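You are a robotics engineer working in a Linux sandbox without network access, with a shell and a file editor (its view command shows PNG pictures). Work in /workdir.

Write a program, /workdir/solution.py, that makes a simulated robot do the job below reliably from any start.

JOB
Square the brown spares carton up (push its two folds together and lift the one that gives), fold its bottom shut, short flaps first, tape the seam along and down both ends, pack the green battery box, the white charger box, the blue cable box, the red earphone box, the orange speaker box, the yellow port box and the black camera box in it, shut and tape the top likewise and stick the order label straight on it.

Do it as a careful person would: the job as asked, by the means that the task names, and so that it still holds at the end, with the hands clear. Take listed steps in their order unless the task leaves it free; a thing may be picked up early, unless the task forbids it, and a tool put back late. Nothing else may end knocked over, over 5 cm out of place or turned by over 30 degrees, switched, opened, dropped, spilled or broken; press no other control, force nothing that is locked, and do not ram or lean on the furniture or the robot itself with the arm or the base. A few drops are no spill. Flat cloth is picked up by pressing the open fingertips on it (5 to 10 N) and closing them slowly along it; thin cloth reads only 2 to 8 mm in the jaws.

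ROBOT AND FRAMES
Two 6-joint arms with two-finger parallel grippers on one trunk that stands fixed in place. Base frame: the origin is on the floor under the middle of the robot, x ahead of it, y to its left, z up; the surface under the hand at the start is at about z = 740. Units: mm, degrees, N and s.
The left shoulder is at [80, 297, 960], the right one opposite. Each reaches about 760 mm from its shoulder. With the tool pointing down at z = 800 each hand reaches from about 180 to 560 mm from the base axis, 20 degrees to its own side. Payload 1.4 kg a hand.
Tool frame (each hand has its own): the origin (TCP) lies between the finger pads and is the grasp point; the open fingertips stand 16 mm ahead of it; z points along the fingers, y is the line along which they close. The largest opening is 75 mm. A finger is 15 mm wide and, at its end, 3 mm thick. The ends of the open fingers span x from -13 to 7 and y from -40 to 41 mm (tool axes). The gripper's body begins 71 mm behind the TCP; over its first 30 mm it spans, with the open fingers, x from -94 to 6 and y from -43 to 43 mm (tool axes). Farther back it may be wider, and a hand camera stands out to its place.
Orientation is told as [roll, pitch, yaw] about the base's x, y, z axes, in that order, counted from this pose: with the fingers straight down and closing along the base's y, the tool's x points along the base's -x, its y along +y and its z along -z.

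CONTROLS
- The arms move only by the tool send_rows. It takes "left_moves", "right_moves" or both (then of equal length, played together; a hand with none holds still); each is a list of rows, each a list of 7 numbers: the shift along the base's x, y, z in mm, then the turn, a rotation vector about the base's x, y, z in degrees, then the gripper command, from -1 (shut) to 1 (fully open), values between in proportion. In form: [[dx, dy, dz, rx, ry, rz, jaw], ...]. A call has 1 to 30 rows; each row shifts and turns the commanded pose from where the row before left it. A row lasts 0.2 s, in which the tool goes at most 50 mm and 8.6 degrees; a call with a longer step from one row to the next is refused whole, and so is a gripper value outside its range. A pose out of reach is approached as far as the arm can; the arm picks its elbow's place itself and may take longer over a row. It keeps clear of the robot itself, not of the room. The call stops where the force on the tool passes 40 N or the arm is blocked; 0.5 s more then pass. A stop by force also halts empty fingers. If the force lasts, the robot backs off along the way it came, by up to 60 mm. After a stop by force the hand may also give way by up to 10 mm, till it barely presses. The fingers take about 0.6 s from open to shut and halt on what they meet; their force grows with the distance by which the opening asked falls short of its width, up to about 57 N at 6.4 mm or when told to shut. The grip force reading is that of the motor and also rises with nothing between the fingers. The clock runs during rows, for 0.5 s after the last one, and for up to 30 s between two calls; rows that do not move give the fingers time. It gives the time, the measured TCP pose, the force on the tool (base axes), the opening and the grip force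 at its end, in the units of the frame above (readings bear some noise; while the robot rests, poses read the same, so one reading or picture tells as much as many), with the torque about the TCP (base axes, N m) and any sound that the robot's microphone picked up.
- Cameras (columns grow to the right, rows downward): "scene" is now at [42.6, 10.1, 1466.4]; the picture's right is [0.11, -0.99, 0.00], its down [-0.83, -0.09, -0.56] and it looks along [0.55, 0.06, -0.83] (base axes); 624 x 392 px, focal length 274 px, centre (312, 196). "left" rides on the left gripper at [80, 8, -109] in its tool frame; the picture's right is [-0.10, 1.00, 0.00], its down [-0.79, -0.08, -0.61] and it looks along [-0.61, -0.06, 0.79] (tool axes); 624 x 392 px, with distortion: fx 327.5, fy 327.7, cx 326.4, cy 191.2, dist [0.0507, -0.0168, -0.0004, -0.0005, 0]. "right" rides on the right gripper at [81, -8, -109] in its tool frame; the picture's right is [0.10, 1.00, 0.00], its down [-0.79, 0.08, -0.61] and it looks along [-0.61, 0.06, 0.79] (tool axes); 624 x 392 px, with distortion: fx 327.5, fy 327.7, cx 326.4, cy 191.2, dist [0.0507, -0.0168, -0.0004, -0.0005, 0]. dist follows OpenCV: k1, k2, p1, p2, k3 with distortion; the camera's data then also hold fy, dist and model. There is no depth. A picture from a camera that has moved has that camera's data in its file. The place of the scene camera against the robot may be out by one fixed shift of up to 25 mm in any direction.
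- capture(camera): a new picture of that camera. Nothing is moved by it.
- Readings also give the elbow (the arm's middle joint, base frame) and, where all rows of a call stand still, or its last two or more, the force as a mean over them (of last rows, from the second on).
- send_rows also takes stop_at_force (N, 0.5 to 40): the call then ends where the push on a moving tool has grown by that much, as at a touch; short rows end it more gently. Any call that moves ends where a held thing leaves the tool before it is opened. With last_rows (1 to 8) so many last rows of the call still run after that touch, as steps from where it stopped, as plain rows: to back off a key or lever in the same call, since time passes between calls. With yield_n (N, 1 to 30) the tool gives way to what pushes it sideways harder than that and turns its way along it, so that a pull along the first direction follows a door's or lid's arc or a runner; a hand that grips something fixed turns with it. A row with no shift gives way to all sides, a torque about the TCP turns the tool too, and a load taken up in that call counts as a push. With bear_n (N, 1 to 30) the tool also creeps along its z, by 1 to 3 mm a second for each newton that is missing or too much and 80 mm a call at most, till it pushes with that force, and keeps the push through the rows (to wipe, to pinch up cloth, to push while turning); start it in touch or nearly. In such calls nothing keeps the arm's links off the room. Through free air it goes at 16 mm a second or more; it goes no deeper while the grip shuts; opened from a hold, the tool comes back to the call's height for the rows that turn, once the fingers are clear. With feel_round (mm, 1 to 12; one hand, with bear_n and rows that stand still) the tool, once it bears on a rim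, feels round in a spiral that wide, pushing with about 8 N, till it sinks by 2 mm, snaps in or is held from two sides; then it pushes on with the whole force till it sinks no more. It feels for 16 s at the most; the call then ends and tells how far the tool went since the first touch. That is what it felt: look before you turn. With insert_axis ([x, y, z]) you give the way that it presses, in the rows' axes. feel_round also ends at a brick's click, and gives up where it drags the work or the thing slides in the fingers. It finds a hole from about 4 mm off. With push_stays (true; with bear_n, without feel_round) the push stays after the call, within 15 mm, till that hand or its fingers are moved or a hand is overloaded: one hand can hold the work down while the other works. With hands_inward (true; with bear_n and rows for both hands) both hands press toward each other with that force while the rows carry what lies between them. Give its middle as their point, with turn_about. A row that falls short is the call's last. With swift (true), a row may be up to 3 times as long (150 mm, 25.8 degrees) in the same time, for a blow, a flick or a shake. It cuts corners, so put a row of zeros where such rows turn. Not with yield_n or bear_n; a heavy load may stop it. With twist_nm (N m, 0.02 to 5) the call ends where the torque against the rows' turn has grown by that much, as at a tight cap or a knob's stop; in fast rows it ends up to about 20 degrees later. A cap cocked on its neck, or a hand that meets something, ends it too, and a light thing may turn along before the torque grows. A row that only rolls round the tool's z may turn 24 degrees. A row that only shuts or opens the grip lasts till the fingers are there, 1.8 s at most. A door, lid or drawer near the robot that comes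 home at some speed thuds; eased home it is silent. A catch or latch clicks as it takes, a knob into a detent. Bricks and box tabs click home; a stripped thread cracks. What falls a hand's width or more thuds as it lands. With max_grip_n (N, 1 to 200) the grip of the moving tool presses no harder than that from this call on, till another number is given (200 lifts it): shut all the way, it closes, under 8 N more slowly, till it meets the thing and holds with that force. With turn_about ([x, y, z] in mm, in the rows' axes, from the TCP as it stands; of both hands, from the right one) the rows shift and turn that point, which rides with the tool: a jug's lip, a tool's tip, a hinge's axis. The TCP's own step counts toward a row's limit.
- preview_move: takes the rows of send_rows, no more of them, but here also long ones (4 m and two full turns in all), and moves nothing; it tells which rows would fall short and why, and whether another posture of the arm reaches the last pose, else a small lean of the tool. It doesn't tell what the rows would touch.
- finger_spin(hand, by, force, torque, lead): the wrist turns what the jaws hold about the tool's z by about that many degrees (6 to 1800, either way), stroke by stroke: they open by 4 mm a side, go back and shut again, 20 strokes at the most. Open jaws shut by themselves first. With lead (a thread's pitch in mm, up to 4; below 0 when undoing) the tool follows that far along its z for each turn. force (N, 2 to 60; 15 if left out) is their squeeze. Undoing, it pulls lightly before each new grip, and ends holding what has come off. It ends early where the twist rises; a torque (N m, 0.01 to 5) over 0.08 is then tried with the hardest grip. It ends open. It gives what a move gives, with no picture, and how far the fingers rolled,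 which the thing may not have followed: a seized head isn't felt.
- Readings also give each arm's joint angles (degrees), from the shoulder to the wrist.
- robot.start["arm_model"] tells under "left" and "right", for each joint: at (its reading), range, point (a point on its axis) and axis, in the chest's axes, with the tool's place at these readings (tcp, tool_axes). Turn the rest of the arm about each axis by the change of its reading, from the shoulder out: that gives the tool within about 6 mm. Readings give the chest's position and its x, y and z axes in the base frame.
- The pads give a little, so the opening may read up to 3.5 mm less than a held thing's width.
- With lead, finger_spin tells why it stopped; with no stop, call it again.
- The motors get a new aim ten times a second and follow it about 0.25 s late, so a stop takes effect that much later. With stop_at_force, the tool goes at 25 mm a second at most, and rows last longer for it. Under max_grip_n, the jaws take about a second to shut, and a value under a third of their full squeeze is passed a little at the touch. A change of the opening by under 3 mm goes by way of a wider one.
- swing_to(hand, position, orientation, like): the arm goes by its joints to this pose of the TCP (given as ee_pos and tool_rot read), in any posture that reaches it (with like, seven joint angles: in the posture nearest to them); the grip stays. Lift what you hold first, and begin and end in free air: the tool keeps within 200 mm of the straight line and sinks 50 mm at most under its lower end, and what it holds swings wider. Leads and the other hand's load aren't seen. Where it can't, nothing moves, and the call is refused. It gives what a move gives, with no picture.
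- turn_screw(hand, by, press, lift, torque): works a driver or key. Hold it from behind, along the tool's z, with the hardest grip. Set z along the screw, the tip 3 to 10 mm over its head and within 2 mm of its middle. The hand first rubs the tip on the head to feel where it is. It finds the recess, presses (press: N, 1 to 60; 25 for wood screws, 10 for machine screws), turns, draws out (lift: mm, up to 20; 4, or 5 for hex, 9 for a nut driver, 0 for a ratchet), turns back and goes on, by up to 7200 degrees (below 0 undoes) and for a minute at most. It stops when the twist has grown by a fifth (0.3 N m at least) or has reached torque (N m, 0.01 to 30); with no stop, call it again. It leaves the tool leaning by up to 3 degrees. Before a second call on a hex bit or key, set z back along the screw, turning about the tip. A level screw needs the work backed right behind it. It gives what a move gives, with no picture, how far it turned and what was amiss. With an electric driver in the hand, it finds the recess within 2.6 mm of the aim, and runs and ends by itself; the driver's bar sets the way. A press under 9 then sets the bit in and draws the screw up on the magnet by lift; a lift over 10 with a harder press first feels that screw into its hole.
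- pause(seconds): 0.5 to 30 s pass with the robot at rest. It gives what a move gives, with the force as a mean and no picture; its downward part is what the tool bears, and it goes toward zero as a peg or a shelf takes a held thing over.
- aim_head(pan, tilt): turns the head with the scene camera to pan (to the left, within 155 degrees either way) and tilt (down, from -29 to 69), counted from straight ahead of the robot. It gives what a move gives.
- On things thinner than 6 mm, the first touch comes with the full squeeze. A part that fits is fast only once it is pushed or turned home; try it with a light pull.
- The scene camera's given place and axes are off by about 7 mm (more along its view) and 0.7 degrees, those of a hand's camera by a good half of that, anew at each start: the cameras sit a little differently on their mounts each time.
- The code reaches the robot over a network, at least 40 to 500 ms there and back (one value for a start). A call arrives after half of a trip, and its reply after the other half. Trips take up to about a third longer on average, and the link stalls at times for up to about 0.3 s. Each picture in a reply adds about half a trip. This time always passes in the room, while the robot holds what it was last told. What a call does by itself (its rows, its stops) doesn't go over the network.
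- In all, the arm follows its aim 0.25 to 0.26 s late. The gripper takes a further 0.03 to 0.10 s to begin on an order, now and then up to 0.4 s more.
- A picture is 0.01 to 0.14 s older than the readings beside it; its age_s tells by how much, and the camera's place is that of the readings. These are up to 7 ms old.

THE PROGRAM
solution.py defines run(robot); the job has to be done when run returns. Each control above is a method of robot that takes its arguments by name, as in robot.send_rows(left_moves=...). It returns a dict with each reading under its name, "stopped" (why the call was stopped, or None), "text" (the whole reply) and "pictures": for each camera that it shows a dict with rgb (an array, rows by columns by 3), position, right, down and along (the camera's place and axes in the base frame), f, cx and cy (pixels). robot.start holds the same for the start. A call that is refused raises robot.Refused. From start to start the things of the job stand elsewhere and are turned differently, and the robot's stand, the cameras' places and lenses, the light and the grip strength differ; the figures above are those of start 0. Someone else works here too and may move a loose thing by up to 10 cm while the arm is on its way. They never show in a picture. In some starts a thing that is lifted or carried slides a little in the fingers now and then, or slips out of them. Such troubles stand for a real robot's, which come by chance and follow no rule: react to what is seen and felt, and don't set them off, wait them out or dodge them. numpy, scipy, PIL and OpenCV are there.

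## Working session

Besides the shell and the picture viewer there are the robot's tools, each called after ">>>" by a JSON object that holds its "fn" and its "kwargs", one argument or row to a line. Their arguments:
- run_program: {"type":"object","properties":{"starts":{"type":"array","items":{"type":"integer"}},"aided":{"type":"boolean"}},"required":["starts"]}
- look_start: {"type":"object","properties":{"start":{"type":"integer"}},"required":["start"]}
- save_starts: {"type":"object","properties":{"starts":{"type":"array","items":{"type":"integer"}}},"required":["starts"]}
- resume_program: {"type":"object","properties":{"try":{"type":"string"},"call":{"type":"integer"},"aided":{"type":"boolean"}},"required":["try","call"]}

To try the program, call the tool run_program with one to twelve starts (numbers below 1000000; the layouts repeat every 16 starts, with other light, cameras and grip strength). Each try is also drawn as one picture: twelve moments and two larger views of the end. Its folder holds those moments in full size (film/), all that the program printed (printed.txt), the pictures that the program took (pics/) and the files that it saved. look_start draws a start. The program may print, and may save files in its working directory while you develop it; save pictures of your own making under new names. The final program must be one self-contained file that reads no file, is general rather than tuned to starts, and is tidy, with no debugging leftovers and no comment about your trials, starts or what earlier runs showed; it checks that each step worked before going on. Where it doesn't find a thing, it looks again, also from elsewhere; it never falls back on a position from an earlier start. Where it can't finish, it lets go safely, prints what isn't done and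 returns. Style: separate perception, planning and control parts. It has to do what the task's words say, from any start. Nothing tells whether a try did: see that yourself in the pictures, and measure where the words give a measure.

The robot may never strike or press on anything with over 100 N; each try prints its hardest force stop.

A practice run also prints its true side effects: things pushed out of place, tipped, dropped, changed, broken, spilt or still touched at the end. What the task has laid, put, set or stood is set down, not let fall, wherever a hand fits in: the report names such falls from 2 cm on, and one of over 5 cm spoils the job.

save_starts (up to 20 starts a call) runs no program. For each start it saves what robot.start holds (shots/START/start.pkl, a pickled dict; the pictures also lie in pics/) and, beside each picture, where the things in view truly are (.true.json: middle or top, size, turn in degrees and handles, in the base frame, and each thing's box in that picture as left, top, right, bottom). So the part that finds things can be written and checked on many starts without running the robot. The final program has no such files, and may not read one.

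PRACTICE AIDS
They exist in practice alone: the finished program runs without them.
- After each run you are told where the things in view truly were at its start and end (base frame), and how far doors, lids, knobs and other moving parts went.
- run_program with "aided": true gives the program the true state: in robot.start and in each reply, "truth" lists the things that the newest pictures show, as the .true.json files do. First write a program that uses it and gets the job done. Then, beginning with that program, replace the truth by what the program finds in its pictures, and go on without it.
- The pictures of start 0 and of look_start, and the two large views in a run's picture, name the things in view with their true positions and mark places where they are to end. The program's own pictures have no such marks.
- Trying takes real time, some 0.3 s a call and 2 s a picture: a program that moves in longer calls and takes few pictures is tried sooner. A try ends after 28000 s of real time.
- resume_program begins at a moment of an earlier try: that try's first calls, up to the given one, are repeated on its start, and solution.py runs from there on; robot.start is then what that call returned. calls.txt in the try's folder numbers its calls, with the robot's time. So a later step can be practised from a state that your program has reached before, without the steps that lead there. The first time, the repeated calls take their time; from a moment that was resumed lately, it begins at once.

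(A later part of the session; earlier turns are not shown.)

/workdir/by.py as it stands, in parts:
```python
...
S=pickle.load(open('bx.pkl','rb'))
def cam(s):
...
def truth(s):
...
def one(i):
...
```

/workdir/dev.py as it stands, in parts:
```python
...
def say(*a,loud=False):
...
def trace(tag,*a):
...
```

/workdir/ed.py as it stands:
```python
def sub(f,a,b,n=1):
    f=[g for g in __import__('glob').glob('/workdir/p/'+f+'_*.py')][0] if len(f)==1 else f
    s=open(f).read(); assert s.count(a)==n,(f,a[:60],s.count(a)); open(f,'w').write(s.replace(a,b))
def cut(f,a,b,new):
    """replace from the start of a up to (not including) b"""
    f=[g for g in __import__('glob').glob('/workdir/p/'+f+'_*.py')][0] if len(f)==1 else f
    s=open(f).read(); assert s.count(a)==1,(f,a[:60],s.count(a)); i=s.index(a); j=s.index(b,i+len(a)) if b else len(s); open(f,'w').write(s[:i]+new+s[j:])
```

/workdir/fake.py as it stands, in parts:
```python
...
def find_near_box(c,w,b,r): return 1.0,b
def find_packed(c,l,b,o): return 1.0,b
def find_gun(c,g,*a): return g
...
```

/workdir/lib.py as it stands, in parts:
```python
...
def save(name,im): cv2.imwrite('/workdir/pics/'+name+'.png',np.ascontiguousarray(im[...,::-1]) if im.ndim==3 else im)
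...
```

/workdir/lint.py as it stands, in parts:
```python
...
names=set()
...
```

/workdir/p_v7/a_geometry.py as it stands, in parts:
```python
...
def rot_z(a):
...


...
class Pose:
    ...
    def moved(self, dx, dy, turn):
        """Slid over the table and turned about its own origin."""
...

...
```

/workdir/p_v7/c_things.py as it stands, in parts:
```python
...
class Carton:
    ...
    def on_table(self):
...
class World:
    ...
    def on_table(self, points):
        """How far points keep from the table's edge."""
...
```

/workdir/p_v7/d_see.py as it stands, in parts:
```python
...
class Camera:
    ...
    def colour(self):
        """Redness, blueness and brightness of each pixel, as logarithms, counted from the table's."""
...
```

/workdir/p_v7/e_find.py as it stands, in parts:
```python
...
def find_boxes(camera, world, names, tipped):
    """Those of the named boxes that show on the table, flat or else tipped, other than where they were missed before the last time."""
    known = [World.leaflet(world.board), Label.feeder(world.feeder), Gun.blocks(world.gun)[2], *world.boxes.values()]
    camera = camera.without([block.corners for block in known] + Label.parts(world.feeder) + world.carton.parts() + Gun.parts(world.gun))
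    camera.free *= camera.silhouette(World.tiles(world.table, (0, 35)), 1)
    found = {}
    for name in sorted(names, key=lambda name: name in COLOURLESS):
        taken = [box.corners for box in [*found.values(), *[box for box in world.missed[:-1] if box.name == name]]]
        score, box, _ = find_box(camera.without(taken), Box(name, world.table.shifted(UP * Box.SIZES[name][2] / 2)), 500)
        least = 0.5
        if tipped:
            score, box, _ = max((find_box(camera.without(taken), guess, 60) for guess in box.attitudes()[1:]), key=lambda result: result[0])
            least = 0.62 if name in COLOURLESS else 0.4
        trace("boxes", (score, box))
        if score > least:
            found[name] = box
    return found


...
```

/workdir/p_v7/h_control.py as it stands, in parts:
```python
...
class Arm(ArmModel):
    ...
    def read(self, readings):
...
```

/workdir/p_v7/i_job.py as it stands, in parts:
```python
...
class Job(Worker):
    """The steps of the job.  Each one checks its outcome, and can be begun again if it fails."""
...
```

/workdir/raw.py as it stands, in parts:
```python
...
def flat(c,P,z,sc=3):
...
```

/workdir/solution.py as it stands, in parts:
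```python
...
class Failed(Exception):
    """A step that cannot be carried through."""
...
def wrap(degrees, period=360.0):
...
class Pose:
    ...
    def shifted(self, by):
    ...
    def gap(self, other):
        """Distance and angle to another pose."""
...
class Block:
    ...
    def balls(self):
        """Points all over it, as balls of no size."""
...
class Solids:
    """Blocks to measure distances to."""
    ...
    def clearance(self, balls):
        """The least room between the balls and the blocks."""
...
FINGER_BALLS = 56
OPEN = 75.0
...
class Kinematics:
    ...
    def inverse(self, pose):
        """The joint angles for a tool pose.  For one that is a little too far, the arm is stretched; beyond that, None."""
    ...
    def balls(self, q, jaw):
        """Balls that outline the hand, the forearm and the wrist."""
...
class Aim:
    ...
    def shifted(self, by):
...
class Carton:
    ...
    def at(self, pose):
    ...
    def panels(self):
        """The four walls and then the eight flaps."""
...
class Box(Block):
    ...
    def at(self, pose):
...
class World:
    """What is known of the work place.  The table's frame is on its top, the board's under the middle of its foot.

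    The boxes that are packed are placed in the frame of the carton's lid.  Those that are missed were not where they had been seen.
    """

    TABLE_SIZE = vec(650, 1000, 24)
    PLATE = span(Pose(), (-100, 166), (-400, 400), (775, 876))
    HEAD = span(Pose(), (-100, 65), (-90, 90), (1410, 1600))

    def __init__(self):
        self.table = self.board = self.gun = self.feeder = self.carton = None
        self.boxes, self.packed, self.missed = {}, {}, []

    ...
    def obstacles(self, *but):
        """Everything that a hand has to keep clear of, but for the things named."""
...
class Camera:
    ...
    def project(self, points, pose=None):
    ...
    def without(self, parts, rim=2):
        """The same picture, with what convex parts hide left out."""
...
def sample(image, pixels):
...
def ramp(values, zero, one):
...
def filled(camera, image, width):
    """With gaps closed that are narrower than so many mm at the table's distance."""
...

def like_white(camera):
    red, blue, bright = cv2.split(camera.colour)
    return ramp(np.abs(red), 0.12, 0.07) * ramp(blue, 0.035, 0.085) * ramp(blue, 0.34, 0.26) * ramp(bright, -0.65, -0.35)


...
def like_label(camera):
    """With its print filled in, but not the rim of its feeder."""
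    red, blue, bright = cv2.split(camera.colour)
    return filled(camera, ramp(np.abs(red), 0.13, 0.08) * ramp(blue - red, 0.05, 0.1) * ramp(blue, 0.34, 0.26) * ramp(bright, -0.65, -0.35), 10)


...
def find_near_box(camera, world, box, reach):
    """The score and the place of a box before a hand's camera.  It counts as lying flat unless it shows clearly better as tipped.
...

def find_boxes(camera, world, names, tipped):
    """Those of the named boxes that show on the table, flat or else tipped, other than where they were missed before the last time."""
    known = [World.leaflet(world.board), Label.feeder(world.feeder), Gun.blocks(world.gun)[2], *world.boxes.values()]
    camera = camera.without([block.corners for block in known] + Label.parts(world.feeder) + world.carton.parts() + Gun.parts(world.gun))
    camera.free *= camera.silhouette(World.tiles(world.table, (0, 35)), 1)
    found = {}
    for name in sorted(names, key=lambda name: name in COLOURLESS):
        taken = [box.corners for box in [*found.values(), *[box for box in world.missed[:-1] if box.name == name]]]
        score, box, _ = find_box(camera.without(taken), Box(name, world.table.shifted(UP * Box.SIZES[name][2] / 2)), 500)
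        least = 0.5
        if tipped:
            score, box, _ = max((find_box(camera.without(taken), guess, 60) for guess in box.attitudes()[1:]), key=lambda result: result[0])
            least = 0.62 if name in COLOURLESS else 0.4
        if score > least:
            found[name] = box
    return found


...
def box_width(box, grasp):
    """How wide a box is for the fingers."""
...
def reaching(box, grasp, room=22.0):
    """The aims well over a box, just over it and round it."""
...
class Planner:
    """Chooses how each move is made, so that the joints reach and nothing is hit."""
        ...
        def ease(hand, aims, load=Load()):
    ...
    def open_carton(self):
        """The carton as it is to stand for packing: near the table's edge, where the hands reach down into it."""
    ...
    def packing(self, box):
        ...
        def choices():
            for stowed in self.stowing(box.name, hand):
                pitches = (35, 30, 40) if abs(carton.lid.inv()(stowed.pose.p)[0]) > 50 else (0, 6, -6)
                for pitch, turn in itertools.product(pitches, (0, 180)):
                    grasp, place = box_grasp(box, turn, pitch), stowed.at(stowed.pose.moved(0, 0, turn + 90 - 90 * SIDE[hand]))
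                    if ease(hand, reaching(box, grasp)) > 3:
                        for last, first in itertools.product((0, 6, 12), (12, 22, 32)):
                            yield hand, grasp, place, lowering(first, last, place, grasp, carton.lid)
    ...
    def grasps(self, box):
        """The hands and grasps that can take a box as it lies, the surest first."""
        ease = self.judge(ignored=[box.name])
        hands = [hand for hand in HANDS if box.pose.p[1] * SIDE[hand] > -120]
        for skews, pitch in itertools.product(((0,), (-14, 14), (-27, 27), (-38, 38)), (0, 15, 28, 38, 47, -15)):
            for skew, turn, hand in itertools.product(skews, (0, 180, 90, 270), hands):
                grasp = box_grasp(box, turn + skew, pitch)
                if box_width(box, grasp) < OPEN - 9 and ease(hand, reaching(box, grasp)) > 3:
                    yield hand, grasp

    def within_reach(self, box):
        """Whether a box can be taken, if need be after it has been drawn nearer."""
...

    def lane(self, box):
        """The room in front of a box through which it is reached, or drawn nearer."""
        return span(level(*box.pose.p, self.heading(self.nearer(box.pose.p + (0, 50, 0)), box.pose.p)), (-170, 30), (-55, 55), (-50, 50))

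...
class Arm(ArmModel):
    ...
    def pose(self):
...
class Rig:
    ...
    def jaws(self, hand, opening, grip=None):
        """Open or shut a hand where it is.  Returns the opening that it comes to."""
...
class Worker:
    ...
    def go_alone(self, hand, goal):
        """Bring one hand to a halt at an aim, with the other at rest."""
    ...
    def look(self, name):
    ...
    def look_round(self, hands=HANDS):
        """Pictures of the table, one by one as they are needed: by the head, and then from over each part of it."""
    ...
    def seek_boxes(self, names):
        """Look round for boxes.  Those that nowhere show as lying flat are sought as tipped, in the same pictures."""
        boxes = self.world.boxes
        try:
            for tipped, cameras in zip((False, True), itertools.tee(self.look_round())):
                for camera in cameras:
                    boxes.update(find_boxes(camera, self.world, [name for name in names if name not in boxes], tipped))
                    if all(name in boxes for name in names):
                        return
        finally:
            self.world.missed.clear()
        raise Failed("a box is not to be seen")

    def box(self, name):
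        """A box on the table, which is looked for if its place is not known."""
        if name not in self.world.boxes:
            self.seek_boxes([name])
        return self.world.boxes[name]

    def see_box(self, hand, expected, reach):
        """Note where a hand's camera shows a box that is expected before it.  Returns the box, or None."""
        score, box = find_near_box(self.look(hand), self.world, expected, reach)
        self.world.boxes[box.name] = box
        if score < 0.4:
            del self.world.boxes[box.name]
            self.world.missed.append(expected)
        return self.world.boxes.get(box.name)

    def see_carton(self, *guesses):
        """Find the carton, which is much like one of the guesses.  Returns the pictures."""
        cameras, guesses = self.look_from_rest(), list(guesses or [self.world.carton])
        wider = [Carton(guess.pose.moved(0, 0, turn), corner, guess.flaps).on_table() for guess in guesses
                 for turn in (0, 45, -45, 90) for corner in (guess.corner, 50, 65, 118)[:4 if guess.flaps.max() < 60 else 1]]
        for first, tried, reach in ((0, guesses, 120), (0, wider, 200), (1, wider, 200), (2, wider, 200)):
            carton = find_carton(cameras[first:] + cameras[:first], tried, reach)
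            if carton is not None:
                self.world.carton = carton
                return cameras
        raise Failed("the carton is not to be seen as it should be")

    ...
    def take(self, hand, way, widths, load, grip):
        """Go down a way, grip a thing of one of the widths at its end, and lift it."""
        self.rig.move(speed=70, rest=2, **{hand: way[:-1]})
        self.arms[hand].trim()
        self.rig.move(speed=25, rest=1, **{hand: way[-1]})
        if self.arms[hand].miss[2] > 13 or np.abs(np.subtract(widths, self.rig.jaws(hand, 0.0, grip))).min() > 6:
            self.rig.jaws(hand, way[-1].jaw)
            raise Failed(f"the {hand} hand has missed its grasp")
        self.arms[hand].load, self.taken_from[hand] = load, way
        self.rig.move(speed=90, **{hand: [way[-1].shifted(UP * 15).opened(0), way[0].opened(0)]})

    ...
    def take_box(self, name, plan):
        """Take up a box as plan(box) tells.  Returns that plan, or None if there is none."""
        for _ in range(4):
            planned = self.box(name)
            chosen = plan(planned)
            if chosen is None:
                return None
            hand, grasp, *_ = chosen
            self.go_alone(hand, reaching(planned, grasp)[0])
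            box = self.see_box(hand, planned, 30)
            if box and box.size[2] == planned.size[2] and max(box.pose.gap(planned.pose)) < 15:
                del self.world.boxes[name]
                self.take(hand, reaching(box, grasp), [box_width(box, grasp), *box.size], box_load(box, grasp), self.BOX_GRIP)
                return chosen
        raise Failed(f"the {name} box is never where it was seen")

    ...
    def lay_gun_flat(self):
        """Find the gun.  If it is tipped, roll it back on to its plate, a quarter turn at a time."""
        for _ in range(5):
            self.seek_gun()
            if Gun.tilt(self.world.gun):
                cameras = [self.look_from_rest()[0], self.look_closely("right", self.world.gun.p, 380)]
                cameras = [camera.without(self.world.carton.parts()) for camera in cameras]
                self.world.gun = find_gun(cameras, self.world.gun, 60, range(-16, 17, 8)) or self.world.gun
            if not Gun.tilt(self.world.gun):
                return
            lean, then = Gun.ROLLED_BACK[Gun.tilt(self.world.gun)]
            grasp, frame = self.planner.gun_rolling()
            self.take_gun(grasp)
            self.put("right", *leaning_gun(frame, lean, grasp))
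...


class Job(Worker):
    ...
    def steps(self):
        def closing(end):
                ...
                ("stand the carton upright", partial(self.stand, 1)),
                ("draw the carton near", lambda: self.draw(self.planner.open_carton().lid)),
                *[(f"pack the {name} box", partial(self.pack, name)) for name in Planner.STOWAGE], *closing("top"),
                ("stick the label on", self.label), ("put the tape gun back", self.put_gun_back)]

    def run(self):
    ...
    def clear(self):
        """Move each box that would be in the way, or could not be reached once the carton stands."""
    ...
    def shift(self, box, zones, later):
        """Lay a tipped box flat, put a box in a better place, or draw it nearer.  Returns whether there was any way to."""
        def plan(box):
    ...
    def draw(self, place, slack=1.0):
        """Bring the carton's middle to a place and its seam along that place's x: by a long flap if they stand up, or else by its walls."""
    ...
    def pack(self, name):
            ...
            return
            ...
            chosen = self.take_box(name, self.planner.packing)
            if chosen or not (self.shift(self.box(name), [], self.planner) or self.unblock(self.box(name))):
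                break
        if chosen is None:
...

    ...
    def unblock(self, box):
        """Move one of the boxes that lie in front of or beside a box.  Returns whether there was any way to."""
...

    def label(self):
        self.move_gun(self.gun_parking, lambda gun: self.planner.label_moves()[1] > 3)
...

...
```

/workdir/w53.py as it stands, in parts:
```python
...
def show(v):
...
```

```bash
cd /workdir && cat > e1.py <<'E'
from ed import *
sub('d','''def like_white(camera):
    red, blue, bright = cv2.split(camera.colour)
    return ramp(np.abs(red), 0.12, 0.07) * ramp(blue, 0.035, 0.085) * ramp(blue, 0.34, 0.26) * ramp(bright, -0.65, -0.35)
''','''def like_glare(camera):
    """Too bright for a tint to show.  On the table only white things are."""
    return ramp(camera.rgb[..., 2], 242, 251)


def like_white(camera):
    red, blue, bright = cv2.split(camera.colour)
    tinted = ramp(np.abs(red), 0.12, 0.07) * ramp(blue, 0.035, 0.085) * ramp(blue, 0.34, 0.26) * ramp(bright, -0.65, -0.35)
    return np.maximum(tinted, like_glare(camera))
''')
sub('d','''    return filled(camera, ramp(np.abs(red), 0.13, 0.08) * ramp(blue - red, 0.05, 0.1) * ramp(blue, 0.34, 0.26) * ramp(bright, -0.65, -0.35), 10)
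''','''    tinted = ramp(np.abs(red), 0.13, 0.08) * ramp(blue - red, 0.05, 0.1) * ramp(blue, 0.34, 0.26) * ramp(bright, -0.65, -0.35)
    return filled(camera, np.maximum(tinted, like_glare(camera)), 10)
''')
sub('e','''def find_boxes(camera, world, names, tipped):''','''def find_neighbours(camera, world, box):
    """The boxes round a box, as far as they show clearly before a hand's camera."""
    camera, found = camera.without([box.corners]), {}
    for name, other in world.boxes.items():
        shown = sample(camera.free, camera.project(other.balls[None, :, :3])).mean()
        if name != box.name and other.pose.gap(box.pose)[0] < 130 and shown > 0.7:
            score, seen = find_near_box(camera, world, other, 30)
            if score > 0.55 and seen.size[2] == other.size[2]:
                found[name] = seen
    return found


def find_boxes(camera, world, names, tipped):''')
sub('c','''    The boxes that are packed are placed in the frame of the carton's lid.  Those that are missed were not where they had been seen.
''','''    The boxes that are packed are placed in the frame of the carton's lid.  Those that are missed were not where they had been seen.
    Fumbles are the poses of the tool at which a grasp has failed.
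''')
sub('c','self.boxes, self.packed, self.missed = {}, {}, []','self.boxes, self.packed, self.missed, self.fumbles = {}, {}, [], []')
cut('i','''        boxes = self.world.boxes
        try:''','''    def box(self, name):''','''        boxes = self.world.boxes
        for tipped, cameras in zip((False, True), itertools.tee(self.look_round())):
            for camera in cameras:
                boxes.update(find_boxes(camera, self.world, [name for name in names if name not in boxes], tipped))
                if all(name in boxes for name in names):
                    return
        self.world.missed.clear()
        raise Failed("a box is not to be seen")

''')
cut('i','''    def see_box(self, hand, expected, reach):''','''    def see_carton(''','''    def see_box(self, hand, expected, reach):
        """Note where a hand's camera shows a box that is expected before it, and those round it.  Returns the box, or None."""
        world, camera = self.world, self.look(hand)
        score, box = find_near_box(camera, world, expected, reach)
        trace("box", (score, box))
        if score < 0.4:
            world.boxes.pop(box.name, None)
            world.missed.append(expected)
            return None
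        world.missed.clear()
        world.boxes.update({box.name: box, **find_neighbours(camera, world, box)})
        return box

''')
sub('i','''            self.rig.jaws(hand, way[-1].jaw)
            raise''','''            self.world.fumbles.append(way[-1].pose)
            self.rig.jaws(hand, way[-1].jaw)
            raise''')
cut('i','''        for _ in range(4):
            planned = self.box(name)''','''                del self.world.boxes[name]''','''        for _ in range(5):
            planned = self.box(name)
            chosen = plan(planned)
            if chosen is None:
                return None
            hand, grasp, *_ = chosen
            self.go_alone(hand, reaching(planned, grasp)[0])
            box = self.see_box(hand, planned, 30)
            as_planned = box and box.size[2] == planned.size[2] and max(box.pose.gap(planned.pose)) < 15
            if as_planned and self.planner.clears_boxes(hand, box, grasp):
''')
sub('g','''                    if ease(hand, reaching(box, grasp)) > 3:
                        for last''','''                    if not self.fumbled(box, grasp) and ease(hand, reaching(box, grasp)) > 3:
                        for last''')
sub('g','''                if box_width(box, grasp) < OPEN - 9 and ease(hand, reaching(box, grasp)) > 3:
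                    yield hand, grasp
''','''                if box_width(box, grasp) < OPEN - 9 and not self.fumbled(box, grasp) and ease(hand, reaching(box, grasp)) > 3:
                    yield hand, grasp

    def fumbled(self, box, grasp):
        """Whether the fingers have twice failed to close on a box, where it lies, in much the same direction."""
        tool = box.pose @ grasp
        return sum(tool.gap(other)[0] < 22 and abs(tool.R[:, 1] @ other.R[:, 1]) > 0.85 for other in self.world.fumbles) > 1

    def clears_boxes(self, hand, box, grasp):
        """Whether the fingers get round a box without coming down on another one."""
        kin, aim = self.arms[hand].kin, reaching(box, grasp)[-1]
        others, q = [other for other in self.world.boxes.values() if other.name != box.name], kin.inverse(aim.pose)
        return q is not None and Solids(others + self.world.room()).clearance(kin.balls(q, aim.jaw)[:FINGER_BALLS]) > -2
''')
sub('g','''    def lane(self, box):''','''    def carton_aside(self, box):
        """Another place for the open carton's lid, where it leaves the way to a box free; or None."""
        world, lid = copy.copy(self.world), self.world.carton.lid
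        usual, things = self.open_carton(), Solids(self.world.obstacles("table", "carton"))
        for aside in (0, -30, 30, -60, 60):
            world.carton = usual.at(usual.pose.shifted((0, aside, 0)))
            room = things.clearance(np.vstack([panel.balls for panel in world.carton.panels()]))
            if world.carton.lid.gap(lid)[0] > 12 and room > 8 and Planner(world, self.arms).within_reach(box):
                return world.carton.lid
        return None

    def lane(self, box):''')
sub('i','''            if chosen or not (self.shift(self.box(name), [], self.planner) or self.unblock(self.box(name))):
''','''            if chosen or not (self.shift(self.box(name), [], self.planner) or self.unblock(self.box(name)) or self.make_way(self.box(name))):
''')
sub('i','''    def label(self):''','''    def make_way(self, box):
        """Draw the carton out of the way to a box.  Returns whether there was any way to."""
        place = self.planner.carton_aside(box)
        if place is not None:
            self.draw(place, slack=0.5)
        return place is not None

    def label(self):''')
sub('i','''                ("draw the carton near", lambda: self.draw(self.planner.open_carton().lid)),
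                *[(f"pack the {name} box", partial(self.pack, name)) for name in Planner.STOWAGE], *closing("top"),
                ("stick''','''                ("draw the carton near", lambda: self.draw(self.planner.open_carton().lid)),
                *[(f"pack the {name} box", partial(self.pack, name)) for name in Planner.STOWAGE],
                ("bring the carton to the middle", lambda: self.draw(self.planner.open_carton().lid, slack=2.0)), *closing("top"),
                ("stick''')
E
PYTHONPATH=. python3 e1.py && python3 mk.py limit=2400 >/dev/null; cp final_v4.py solution.py; cat mk.py | head -40; cat > bn.py <<'E'
from by import *
def two(i):
    s=S[i]; flat,k=truth(s); W=s['world']; c=cam(s)
    sc,b=plib.find_near_box(c,W,flat,30)
    e0=(s['name'],sc,np.linalg.norm((b.pose.p-flat.pose.p)[:2]),k,b.tipped)
    return e0,[(s['run'],s['n'],n,round(W.boxes[n].pose.gap(o.pose)[0]),round(abs(wrap(W.boxes[n].pose.yaw-o.pose.yaw,180)))) for n,o in plib.find_neighbours(c,W,b).items()]
with Pool(2) as p: R=p.map(two,range(len(S)))
N=[x for _,l in R for x in l]; print(len(N),np.percentile([x[3] for x in N],(50,90,97)),np.percentile([x[4] for x in N],(50,90,97)))
print([x for x in N if x[3]>12 or x[4]>20])
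w=[e for e,_ in R if e[0]=='white' and not e[3]]; print(len(w),np.sort([e[1] for e in w])[:8].round(2).tolist(),np.sort([e[2] for e in w])[-8:],sum(e[4] for e in w))
E
time OMP_NUM_THREADS=1 timeout 400 python3 bn.py
```

```text
# mk.py final | mk.py [last=N] [from=RUN:STEP] [snap=tag:cam+cam,...] [extra=file] [skip=a,b]
import sys,glob,re,pickle,os
from lib import load
A=dict(a.split('=',1) if '=' in a else (a,1) for a in sys.argv[1:])
s=''.join(open(f).read() for f in sorted(glob.glob('/workdir/p/[a-z]_*.py')))
if 'final' in A:
    s=''.join(l for l in s.splitlines(True) if not re.search(r'(?<![\w.])trace\(',l))
else:
    first=0
    if 'from' in A:
        run,first=A['from'].split(':'); first=int(first)
        n,kw=[(n,kw) for n,fn,kw,r in load(run,False) if fn=='state' and kw['step']==first][0]
        s+='\nN0=%d\nSTATE=%r\n'%(n,pickle.dumps(kw)); print('resume at call',n)
    snap={k:v.split('+') for k,v in (e.split(':') for e in A['snap'].split(','))} if 'snap' in A else {}
    s+='\nFIRST=%d;LAST=%s;SNAP=%r;SKIP=(%s);LIMIT=%s\n'%(first,A.get('last',99),snap,A.get('skip','-1')+',',A.get('limit',3600))+open('/workdir/dev.py').read()
    if 'extra' in A: s+=open(A['extra']).read()
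compile(s,'solution.py','exec'); open('/workdir/solution.py','w').write(s); os.system('date')
153 [ 5. 11. 13.] [ 1.  72.8 76.4]
[('055_35', 282, 'orange', 13, 1), ('055_46', 60, 'orange', 11, 77), ('070_61', 298, 'orange', 11, 75), ('070_62', 64, 'black', 8, 85), ('070_62', 275, 'black', 6, 77), ('070_62', 333, 'black', 13, 87), ('070_66', 250, 'black', 12, 21), ('070_66', 265, 'orange', 8, 74), ('070_66', 360, 'orange', 6, 73), ('070_66', 362, 'orange', 10, 72), ('079_117', 51, 'black', 7, 83), ('091_279', 50, 'orange', 11, 75), ('091_279', 82, 'orange', 12, 76), ('091_279', 95, 'green', 19, 1), ('091_279', 351, 'orange', 12, 76), ('093_5', 95, 'orange', 7, 76), ('093_5', 97, 'orange', 8, 76), ('093_5', 105, 'orange', 8, 76), ('093_5', 122, 'orange', 4, 70), ('093_5', 145, 'orange', 11, 76), ('093_5', 164, 'black', 29, 74), ('093_6', 80, 'black', 18, 1), ('093_6', 84, 'black', 13, 5)]
82 [0.28, 0.33, 0.49, 0.6, 0.6, 0.62, 0.64, 0.66] [ 4.9  5.   5.1  5.3  5.3  5.4  6.  11.3] 0
real	1m10.864s
user	2m12.802s
sys	0m1.997s
```

```bash
cd /workdir && cat > e1.py <<'E'
from ed import *
sub('e','world.missed[:-1]','world.missed[:-2]')
sub('e','other than where they were missed before the last time.','other than where they are missed again and again.')
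sub('i','''            as_planned = box and box.size[2] == planned.size[2] and max(box.pose.gap(planned.pose)) < 15
            if as_planned and self.planner.clears_boxes(hand, box, grasp):
''','''            if box is None:
                self.world.fumbles.append(planned.pose @ grasp)
            elif box.size[2] == planned.size[2] and max(box.pose.gap(planned.pose)) < 15 and self.planner.clears_boxes(hand, box, grasp):
''')
sub('c','Fumbles are the poses of the tool at which a grasp has failed.','Fumbles are the poses of the tool for grasps that have come to nothing.')
sub('g','Whether the fingers have twice failed to close on a box, where it lies, in much the same direction.','Whether much the same grasp on a box, where it lies, has twice come to nothing.')
E
PYTHONPATH=. python3 e1.py; cat > w3.py <<'E'
from by import *
from PIL import Image
rows=[]
for s in S:
    if s['name']!='white': continue
    flat,k=truth(s); c=cam(s)
    if k: continue
    got={}; lb=plib.like_box
    def l2(c,b): got['m']=lb(c,b); got['c']=c; return got['m']
    plib.like_box=l2
    sc,b=plib.find_near_box(c,s['world'],flat,30); plib.like_box=lb
    if sc<0.61:
        print(s['run'],s['n'],sc)
        g=lambda a:np.dstack([np.clip(a,0,1)*255]*3).astype(np.uint8); c=got['c']
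        rows.append(cv2.resize(np.hstack([c.rgb.astype(np.uint8),g(0.3+c.colour[...,1]*4),g(got['m']*.7+.3*c.free)])[:300],None,fx=.7,fy=.7))
Image.fromarray(np.vstack(rows)).save('pics/w1.png')
E
OMP_NUM_THREADS=1 timeout 200 python3 w3.py
```

```text
055_39 346 0.2770123344201308
079_113 324 0.60194975
079_113 326 0.48819494
079_113 328 0.6030723
093_11 36 0.33109057408112746
```

View /workdir/pics/w1.png

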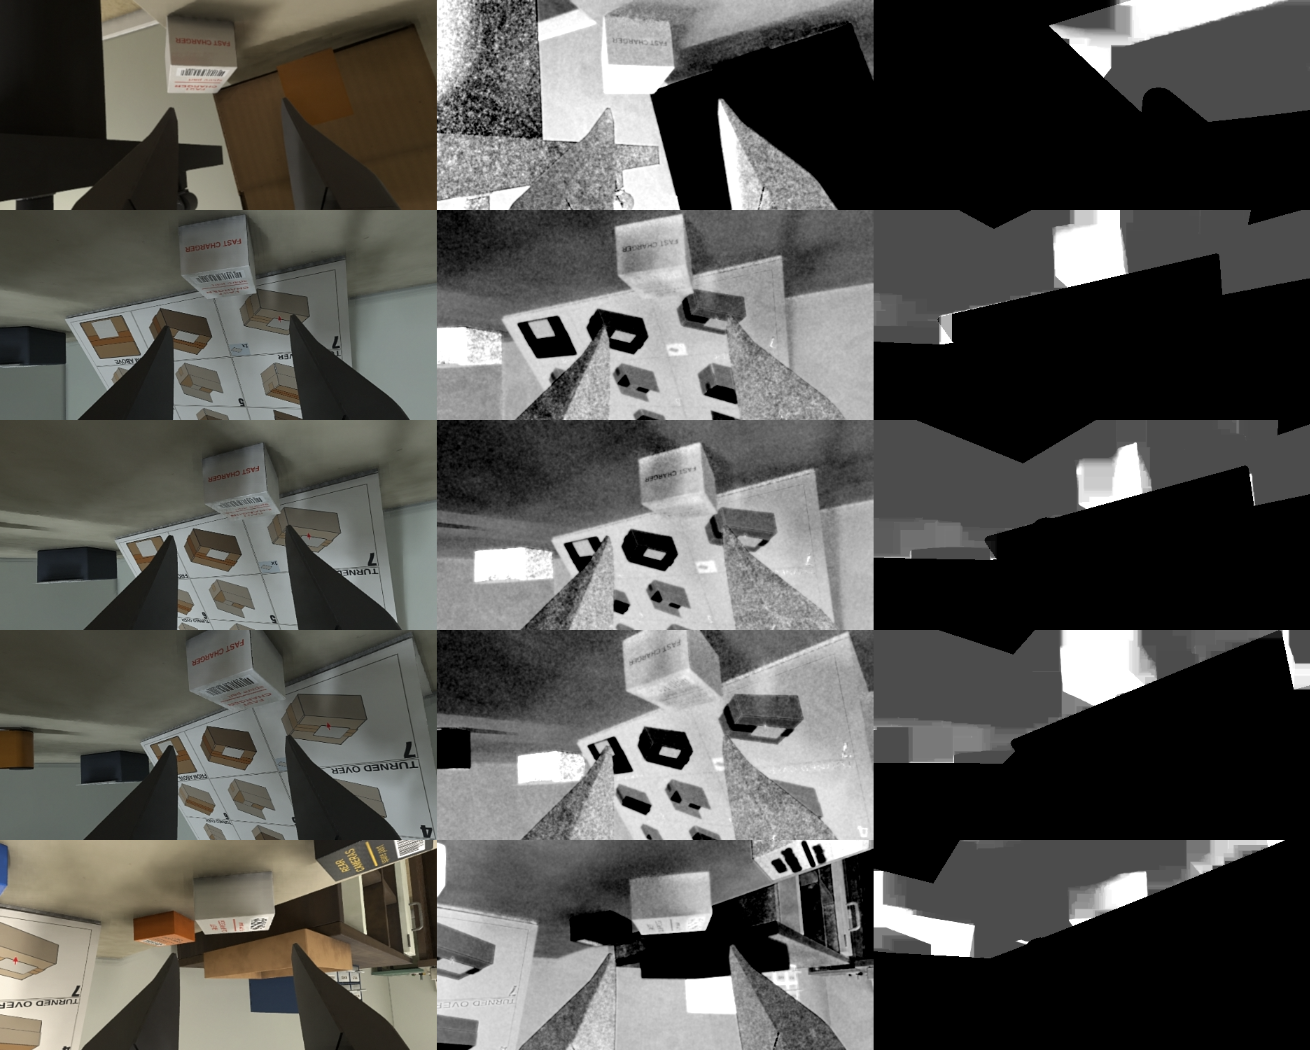

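```bash
cd /workdir && sed -i 's/^def find_packed(c,l,b,o)/def find_neighbours(*a): return {}\ndef find_packed(c,l,b,o)/' fake.py && sed -n 60,100p fake.py && time OMP_NUM_THREADS=1 timeout 500 python3 fake.py 0:16 'failed|CRASH|Stopped' 2>&1 | cut -c1-200 | tail -24
```

```text
        if s.seed>=48:
            for _ in range(200):
                b=list(W.boxes.values())[R.integers(7)]; b=b.at(b.pose.moved(*(rot_z(R.uniform(0,360))[:2,0]*R.uniform(50,100)),R.normal()*15))
                if Solids(W.obstacles('table',b.name)).clearance(b.balls)>6 and W.on_table(b.corners)>10 and min(np.linalg.norm(b.pose.p-a.kin.base) for a in s.arms.values())<770: W.boxes[b.name]=b; trace('moved',b); break
    seek_gun=seek_label=lambda s:s.rest() or s.world.feeder
    def seek_boxes(s,n): list(s.look_round())
    def take(s,hand,way,width,*a): s.rig.robot.grip[hand]=width[0]; Job.take(s,hand,way,width,*a)
    def put(s,hand,way): Job.put(s,hand,way); s.rig.robot.grip[hand]=1
    def slide(s,h,m,a,b,*x,**k):
        Job.slide(s,h,m,a,b,*x,**k)
        if abs(a[2]-746)<.1: s.world.carton=s.world.carton.at(s.world.carton.pose.shifted(b-a))
    def attempt(s,step): step()
def dry(i):
    r=Fake(i%16); r.grip['left']=1; j=r.job=Dry(r); j.L=LAY[i%16]; j.seed=i; D['n']=0; t=time.process_time(); o=io.StringIO()
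    with contextlib.redirect_stdout(o):
        try: j.run()
        except Exception: print('CRASH',traceback.format_exc(limit=-2).replace('\n','\nCRASH'))
    return o.getvalue()+'END %d: %ds %d calls %d pics cpu %d\n'%(i,r.t,D['n'],r.pics,time.process_time()-t)
if __name__=='__main__':
    from multiprocessing import Pool
    I=range(16) if sys.argv[1]=='all' else range(*map(int,sys.argv[1].split(':'))) if ':' in sys.argv[1] else [int(i) for i in sys.argv[1].split(',')]
    for i,o in zip(I,Pool(2).imap(dry,I)):
        open('/tmp/dry%d.txt'%i,'w').write(o); step=''
        out=[]
        for l in o.split('\n'):
            if '== ' in l: step=l.split('== ')[1].split()[0]; continue
            if re.search('CRASH|Stopped|'+(sys.argv[2] if len(sys.argv)>2 else 'CRASH'),l): out.append(step+':'+re.sub(r'^#\d+ \d+s ','',l.split('Not done')[0]).replace('(?)','')[:200])
        if out: print(('%d(%d) '%(i,i%16)+' | '.join(out))[:int(os.environ.get('W',300))])
real	0m38.259s
user	1m14.907s
sys	0m0.139s
```

```bash
cd /workdir && cat > fk2.py <<'E'
import sys
src=open('/workdir/fake.py').read().replace("def dry(i):",'''_pack=Job.pack; _mw=Job.make_way
def pack(s,name):
    W=s.world; R=np.random.default_rng(s.seed*7+len(W.packed))
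    if not W.packed:
        c=W.carton.at(W.carton.pose.moved(*R.normal(size=2)*9,R.normal()*3))
        if Solids(W.obstacles('table','carton')).clearance(np.vstack([p.balls for p in c.panels()]))>2: W.carton=c
    if len(W.packed)==s.seed%7:
        for _ in range(300):
            b=W.boxes[name]; b=b.at(b.pose.moved(*(rot_z(R.uniform(0,360))[:2,0]*R.uniform(50,100)),R.normal()*25))
            if Solids(W.obstacles('table',b.name)).clearance(b.balls)>6 and W.on_table(b.corners)>10 and min(np.linalg.norm(b.pose.p-a.kin.base) for a in s.arms.values())<770 and (_>200 or Solids(W.carton.panels()).clearance(b.balls)<60): W.boxes[b.name]=b; trace('nudged',b); break
    _pack(s,name)
def mw(s,box):
    r=_mw(s,box); say('MAKEWAY',box.name,box.pose.p,r,s.world.carton.lid.p); return r
Job.pack=pack; Job.make_way=mw
def dry(i):''')
exec(src)
E
time OMP_NUM_THREADS=1 timeout 550 python3 fk2.py 16:80 'MAKEWAY|CRASH|Stopped' 2>&1 | cut -c1-260 | tail -24
```

```text
23(7) 15:Stopped at step 16, as sequence item 2: expected str instance, numpy.ndarray found.
71(7) 11:Stopped at step 12, as sequence item 2: expected str instance, numpy.ndarray found.
real	2m32.682s
user	5m0.532s
sys	0m0.142s
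```

```bash
cd /workdir && sed -i "s/say('MAKEWAY',box.name,box.pose.p,r,s.world.carton.lid.p)/say('MAKEWAY',str((box.name,box.pose.p,r,s.world.carton.lid.p)))/" fk2.py && W=900 OMP_NUM_THREADS=1 timeout 550 python3 fk2.py 23,71 'MAKEWAY|CRASH|Stopped|nudged|shifting' 2>&1 | cut -c1-900 | tail -24; W=400 OMP_NUM_THREADS=1 timeout 450 python3 fk2.py 87,103,119,135,151,167,183,199,215,231,247,263,279,295,311,327,343,359,375,391 'MAKEWAY|CRASH|Stopped' 2>&1
```

```text
23(7) 2:shifting whi379,131 | 2:shifting yel481,-416 | 2:shifting bla747,42 | 11:shifting blu719,-106 | 11:shifting blu616,-215 | 12:nudged yel466,-592 | 14:shifting whi378,156 | 15:shifting bla709,124 | 15:shifting bla674,63 | 15:MAKEWAY ('black', array([674.9,  63.2, 751. ]), True, array([443. , -20. , 844.5])) | 15:shifting bla674,63 | 15:shifting bla666,112 | 16:shifting ora681,191
71(7) 2:shifting whi378,130 | 2:shifting yel474,-412 | 11:nudged blu633,-80 | 11:shifting blu633,-80 | 11:MAKEWAY ('blue', array([633.2, -80.9, 752. ]), True, array([445.5,  10. , 844.5])) | 11:shifting blu633,-80 | 11:shifting blu594,-162 | 14:shifting whi611,288 | 15:shifting bla759,85 | 15:shifting bla673,111 | 16:shifting ora675,189
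103(7) 15:MAKEWAY ('black', array([631.2, -26.4, 751. ]), False, array([464.2,  -7.4, 844.5])) | 15:Stopped at step 16, as the black box cannot be taken as it lies.
151(7) 15:MAKEWAY ('black', array([718.4, -27.7, 751. ]), True, array([436.8, -20. , 844.5]))
167(7) 15:MAKEWAY ('black', array([744.2,  29.3, 751. ]), True, array([448.1, -20. , 844.5]))
199(7) 15:MAKEWAY ('black', array([742.2,  37.2, 751. ]), True, array([450.5, -20. , 844.5]))
343(7) 15:MAKEWAY ('black', array([743.4,  36.4, 751. ]), True, array([448.7, -20. , 844.5]))
359(7) 15:MAKEWAY ('black', array([747.9,  31.1, 751. ]), True, array([449.7, -20. , 844.5]))
```

```bash
cd /workdir && cat > e1.py <<'E'
from ed import *
sub('g','for aside in (0, -30, 30, -60, 60):','for aside in sorted(range(-150, 151, 30), key=abs):')
E
PYTHONPATH=. python3 e1.py; W=900 OMP_NUM_THREADS=1 timeout 250 python3 fk2.py 103,23 'MAKEWAY|CRASH|Stopped|nudged|shifting' 2>&1 | cut -c1-900; python3 mk.py final; python3 lint.py; cp solution.py final_v5.py; rm -rf p_v8; cp -r p p_v8
```

```text
103(7) 2:shifting whi384,121 | 2:shifting yel482,-411 | 2:shifting yel414,-394 | 2:shifting red498,175 | 2:shifting bla745,30 | 2:shifting bla726,-16 | 11:shifting blu720,-104 | 11:shifting blu631,-199 | 15:nudged bla631,-26 | 15:shifting bla631,-26 | 15:MAKEWAY ('black', array([631.2, -26.4, 751. ]), True, array([448.4,  70. , 844.5])) | 15:shifting bla631,-26 | 15:MAKEWAY ('black', array([631.2, -26.4, 751. ]), True, array([448.4, 100. , 844.5])) | 15:shifting bla631,-26 | 15:shifting bla547,-98 | 16:shifting ora682,190
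23(7) 2:shifting whi379,131 | 2:shifting yel481,-416 | 2:shifting bla747,42 | 11:shifting blu719,-106 | 11:shifting blu616,-215 | 12:nudged yel466,-592 | 14:shifting whi378,156 | 15:shifting bla709,124 | 15:shifting bla674,63 | 15:MAKEWAY ('black', array([674.9,  63.2, 751. ]), True, array([443. , -20. , 844.5])) | 15:shifting bla674,63 | 15:shifting bla666,112 | 16:shifting ora681,191
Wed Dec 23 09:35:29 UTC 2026
once: ['__call__', '__matmul__']
rim_points {'camera'}
3088 148 ['trace']
```

>>> {"fn": "run_program", "kwargs": {
  "starts": [300,301,302,303,304,305,306,307,308,309,310,311]
}}

```text
start 300: the program ran to its end; ended at 1041 s after 504 calls; force stops 0; side effects: none; picture: runs/096_start300/film.png
truly, at the start (base frame, mm): brown spares carton middle [411.0, -13.0, 742.0], turned -88.0 degrees; green battery box middle [467.0, 193.0, 749.0], turned -117.0 degrees; brown spares carton inside top [367.0, -15.0, 828.0], turned -88.0 degrees; white charger box middle [581.0, 145.0, 757.0], turned 12.0 degrees; blue cable box middle [591.0, 327.0, 752.0], turned -174.0 degrees; red earphone box middle [292.0, 251.0, 754.0], turned -63.0 degrees; orange speaker box middle [272.0, 159.0, 753.0], turned -174.0 degrees; yellow port box middle [288.0, -342.0, 750.0], turned -72.0 degrees; black camera box middle [381.0, 210.0, 751.0], turned -159.0 degrees; order label middle [641.0, -430.0, 815.0], turned -135.0 degrees; brown spares carton front bottom flap middle [318.0, -16.0, 742.0], turned to 0.0 degrees (shut 90.0, open 0.0); brown spares carton left bottom flap middle [320.0, 19.0, 749.0], turned to 0.0 degrees (shut 90.0, open 0.0); brown spares carton back bottom flap middle [324.0, -186.0, 752.0], turned to 0.0 degrees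 (shut 90.0, open 0.0); brown spares carton left wall middle [410.0, 22.0, 749.0], turned to 2.0 degrees (shut 90.0, open 0.0); brown spares carton back wall middle [418.0, -183.0, 752.0], turned to 178.0 degrees (shut 90.0, open 0.0); brown spares carton front top flap middle [505.0, -9.0, 742.0], turned to 0.0 degrees (shut 90.0, open 0.0)
truly, at the end (base frame, mm): brown spares carton middle [455.0, 62.0, 792.0], turned -28.0 degrees; order label middle [416.0, -64.0, 845.0], turned -117.0 degrees; brown spares carton back top flap middle [399.0, -55.0, 843.0], turned to 90.2 degrees (shut 90.0, open 0.0); brown spares carton left top flap middle [348.0, 22.0, 839.0], turned to 90.0 degrees (shut 90.0, open 0.0); brown spares carton back wall middle [379.0, -93.0, 792.0], turned to 91.4 degrees (shut 90.0, open 0.0); red tape gun middle [400.0, -410.0, 769.0], turned 5.0 degrees; brown spares carton left wall middle [309.0, 41.0, 792.0], turned to 88.6 degrees (shut 90.0, open 0.0); brown spares carton front top flap middle [435.0, 24.0, 843.0], turned to 90.2 degrees (shut 90.0, open 0.0); brown spares carton right top flap middle [486.0, -53.0, 839.0], turned to 90.0 degrees (shut 90.0, open 0.0)
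truly, parts that move: brown spares carton front bottom flap turns from 90 (shut) to 0 (open) degrees: 0 at the start, -0.8 to 90.3 on the way, 90 at the end; brown spares carton left bottom flap turns from 90 (shut) to 0 (open) degrees: 0 at the start, 0 to 148.7 on the way, 89.7 at the end; brown spares carton back bottom flap turns from 90 (shut) to 0 (open) degrees: 0 at the start, -0.7 to 90.3 on the way, 90 at the end; brown spares carton left wall turns from 90 (shut) to 0 (open) degrees: 2 at the start, 2 to 135 on the way, 88.6 at the end; brown spares carton back wall turns from 90 (shut) to 0 (open) degrees: 178 at the start, 45 to 178 on the way, 91.4 at the end; brown spares carton front top flap turns from 90 (shut) to 0 (open) degrees: 0 at the start, 0 to 90.3 on the way, 90.2 at the end; brown spares carton back top flap turns from 90 (shut) to 0 (open) degrees: 0 at the start, -1.1 to 90.3 on the way, 90.2 at the end; brown spares carton left top flap turns from 90 (shut) to 0 (open) degrees: 0 at the start, 0 to 145.9 on the way, 90 at the end
The order is packed, taped and labelled.

start 301: the program ran to its end; ended at 1077 s after 523 calls; force stops 0; side effects: none; picture: runs/096_start301/film.png
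truly, at the start (base frame, mm): brown spares carton middle [485.0, -22.0, 742.0], turned -97.0 degrees; green battery box middle [647.0, 178.0, 749.0], turned -165.0 degrees; brown spares carton inside top [441.0, -17.0, 828.0], turned -97.0 degrees; white charger box middle [418.0, 159.0, 757.0], turned -19.0 degrees; blue cable box middle [641.0, -160.0, 752.0], turned 147.0 degrees; red earphone box middle [543.0, 206.0, 754.0], turned 25.0 degrees; orange speaker box middle [556.0, 314.0, 753.0], turned 155.0 degrees; yellow port box middle [393.0, -358.0, 750.0], turned -76.0 degrees; black camera box middle [362.0, 262.0, 751.0], turned -11.0 degrees; brown spares carton back bottom flap middle [372.0, -180.0, 752.0], turned to 0.0 degrees (shut 90.0, open 0.0); brown spares carton back wall middle [465.0, -191.0, 752.0], turned to 178.0 degrees (shut 90.0, open 0.0); brown spares carton front bottom flap middle [392.0, -11.0, 742.0], turned to 0.0 degrees (shut 90.0, open 0.0); brown spares carton left bottom flap middle [400.0, 23.0, 749.0], turned to 0.0 degrees (shut 90.0, open 0.0); brown spares carton left wall middle [489.0, 13.0, 749.0], turned to 2.0 degrees (shut 90.0, open 0.0); brown spares carton back top flap middle [558.0, -202.0, 752.0], turned to 0.0 degrees (shut 90.0, open 0.0); brown spares carton front top flap middle [578.0, -33.0, 742.0], turned to 0.0 degrees (shut 90.0, open 0.0)
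truly, at the end (base frame, mm): brown spares carton middle [478.0, 59.0, 792.0], turned -31.0 degrees; order label middle [432.0, -62.0, 845.0], turned -120.0 degrees; brown spares carton back top flap middle [415.0, -55.0, 843.0], turned to 90.2 degrees (shut 90.0, open 0.0); brown spares carton back wall middle [393.0, -92.0, 792.0], turned to 91.4 degrees (shut 90.0, open 0.0); brown spares carton left top flap middle [368.0, 25.0, 839.0], turned to 90.0 degrees (shut 90.0, open 0.0); brown spares carton left wall middle [331.0, 46.0, 792.0], turned to 88.6 degrees (shut 90.0, open 0.0); brown spares carton front top flap middle [456.0, 22.0, 843.0], turned to 90.2 degrees (shut 90.0, open 0.0); brown spares carton right top flap middle [503.0, -57.0, 839.0], turned to 90.0 degrees (shut 90.0, open 0.0); red tape gun middle [495.0, -410.0, 769.0], turned 5.0 degrees
truly, parts that move: brown spares carton back bottom flap turns from 90 (shut) to 0 (open) degrees: 0 at the start, 0 to 90.3 on the way, 90 at the end; brown spares carton back wall turns from 90 (shut) to 0 (open) degrees: 178 at the start, 45 to 178 on the way, 91.4 at the end; brown spares carton front bottom flap turns from 90 (shut) to 0 (open) degrees: 0 at the start, -0.7 to 90.3 on the way, 90 at the end; brown spares carton left bottom flap turns from 90 (shut) to 0 (open) degrees: 0 at the start, 0 to 147.7 on the way, 89.7 at the end; brown spares carton left wall turns from 90 (shut) to 0 (open) degrees: 2 at the start, 2 to 135 on the way, 88.6 at the end; brown spares carton back top flap turns from 90 (shut) to 0 (open) degrees: 0 at the start, -1.7 to 90.3 on the way, 90.2 at the end; brown spares carton front top flap turns from 90 (shut) to 0 (open) degrees: 0 at the start, 0 to 90.3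 on the way, 90.2 at the end; brown spares carton left top flap turns from 90 (shut) to 0 (open) degrees: 0 at the start, -0.7 to 141.4 on the way, 90 at the end
Drawing back, as stopped in row 8 (left hand): the arm was blocked (hand on something outside); the commanded pose is now the measured one.
Drawing back, as the left hand has missed its grasp.
The order is packed, taped and labelled.

start 302: the program ran to its end; ended at 1067 s after 497 calls; force stops 0; side effects: none; picture: runs/096_start302/film.png
truly, at the start (base frame, mm): brown spares carton middle [384.0, 27.0, 742.0], turned -89.0 degrees; green battery box middle [382.0, 243.0, 749.0], turned -172.0 degrees; brown spares carton inside top [339.0, 26.0, 828.0], turned -89.0 degrees; white charger box middle [529.0, 246.0, 757.0], turned -84.0 degrees; blue cable box middle [591.0, 34.0, 752.0], turned 92.0 degrees; red earphone box middle [274.0, 233.0, 754.0], turned -178.0 degrees; orange speaker box middle [591.0, 138.0, 753.0], turned 133.0 degrees; yellow port box middle [309.0, -320.0, 750.0], turned -91.0 degrees; black camera box middle [527.0, 343.0, 751.0], turned 163.0 degrees; order label middle [663.0, -357.0, 815.0], turned -122.0 degrees; brown spares carton back bottom flap middle [294.0, -145.0, 752.0], turned to 0.0 degrees (shut 90.0, open 0.0); brown spares carton back wall middle [387.0, -143.0, 752.0], turned to 178.0 degrees (shut 90.0, open 0.0); brown spares carton front bottom flap middle [290.0, 25.0, 742.0], turned to 0.0 degrees (shut 90.0, open 0.0); brown spares carton back top flap middle [481.0, -141.0, 752.0], turned to 0.0 degrees (shut 90.0, open 0.0); brown spares carton left bottom flap middle [293.0, 60.0, 749.0], turned to 0.0 degrees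 (shut 90.0, open 0.0); brown spares carton left wall middle [383.0, 62.0, 749.0], turned to 2.0 degrees (shut 90.0, open 0.0)
truly, at the end (base frame, mm): brown spares carton middle [452.0, 58.0, 792.0], turned -28.0 degrees; order label middle [408.0, -67.0, 845.0], turned -118.0 degrees; brown spares carton back top flap middle [395.0, -59.0, 843.0], turned to 90.2 degrees (shut 90.0, open 0.0); red tape gun middle [404.0, -357.0, 769.0], turned 6.0 degrees; brown spares carton back wall middle [374.0, -97.0, 792.0], turned to 91.4 degrees (shut 90.0, open 0.0); brown spares carton left top flap middle [344.0, 18.0, 839.0], turned to 90.0 degrees (shut 90.0, open 0.0); brown spares carton left wall middle [305.0, 37.0, 792.0], turned to 88.6 degrees (shut 90.0, open 0.0); brown spares carton front top flap middle [432.0, 20.0, 843.0], turned to 90.2 degrees (shut 90.0, open 0.0); brown spares carton right top flap middle [482.0, -57.0, 839.0], turned to 90.0 degrees (shut 90.0, open 0.0)
truly, parts that move: brown spares carton back bottom flap turns from 90 (shut) to 0 (open) degrees: 0 at the start, 0 to 90.3 on the way, 90 at the end; brown spares carton back wall turns from 90 (shut) to 0 (open) degrees: 178 at the start, 45 to 178 on the way, 91.4 at the end; brown spares carton front bottom flap turns from 90 (shut) to 0 (open) degrees: 0 at the start, -0.1 to 90.3 on the way, 90 at the end; brown spares carton back top flap turns from 90 (shut) to 0 (open) degrees: 0 at the start, -1 to 90.3 on the way, 90.2 at the end; brown spares carton left bottom flap turns from 90 (shut) to 0 (open) degrees: 0 at the start, 0 to 147.7 on the way, 89.7 at the end; brown spares carton left wall turns from 90 (shut) to 0 (open) degrees: 2 at the start, 2 to 135 on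 the way, 88.6 at the end; brown spares carton left top flap turns from 90 (shut) to 0 (open) degrees: 0 at the start, -1.1 to 145.9 on the way, 90 at the end; brown spares carton front top flap turns from 90 (shut) to 0 (open) degrees: 0 at the start, 0 to 90.3 on the way, 90.2 at the end
The order is packed, taped and labelled.

start 303: the program ran to its end; ended at 1145 s after 474 calls; force stops 0; side effects: none; picture: runs/096_start303/film.png
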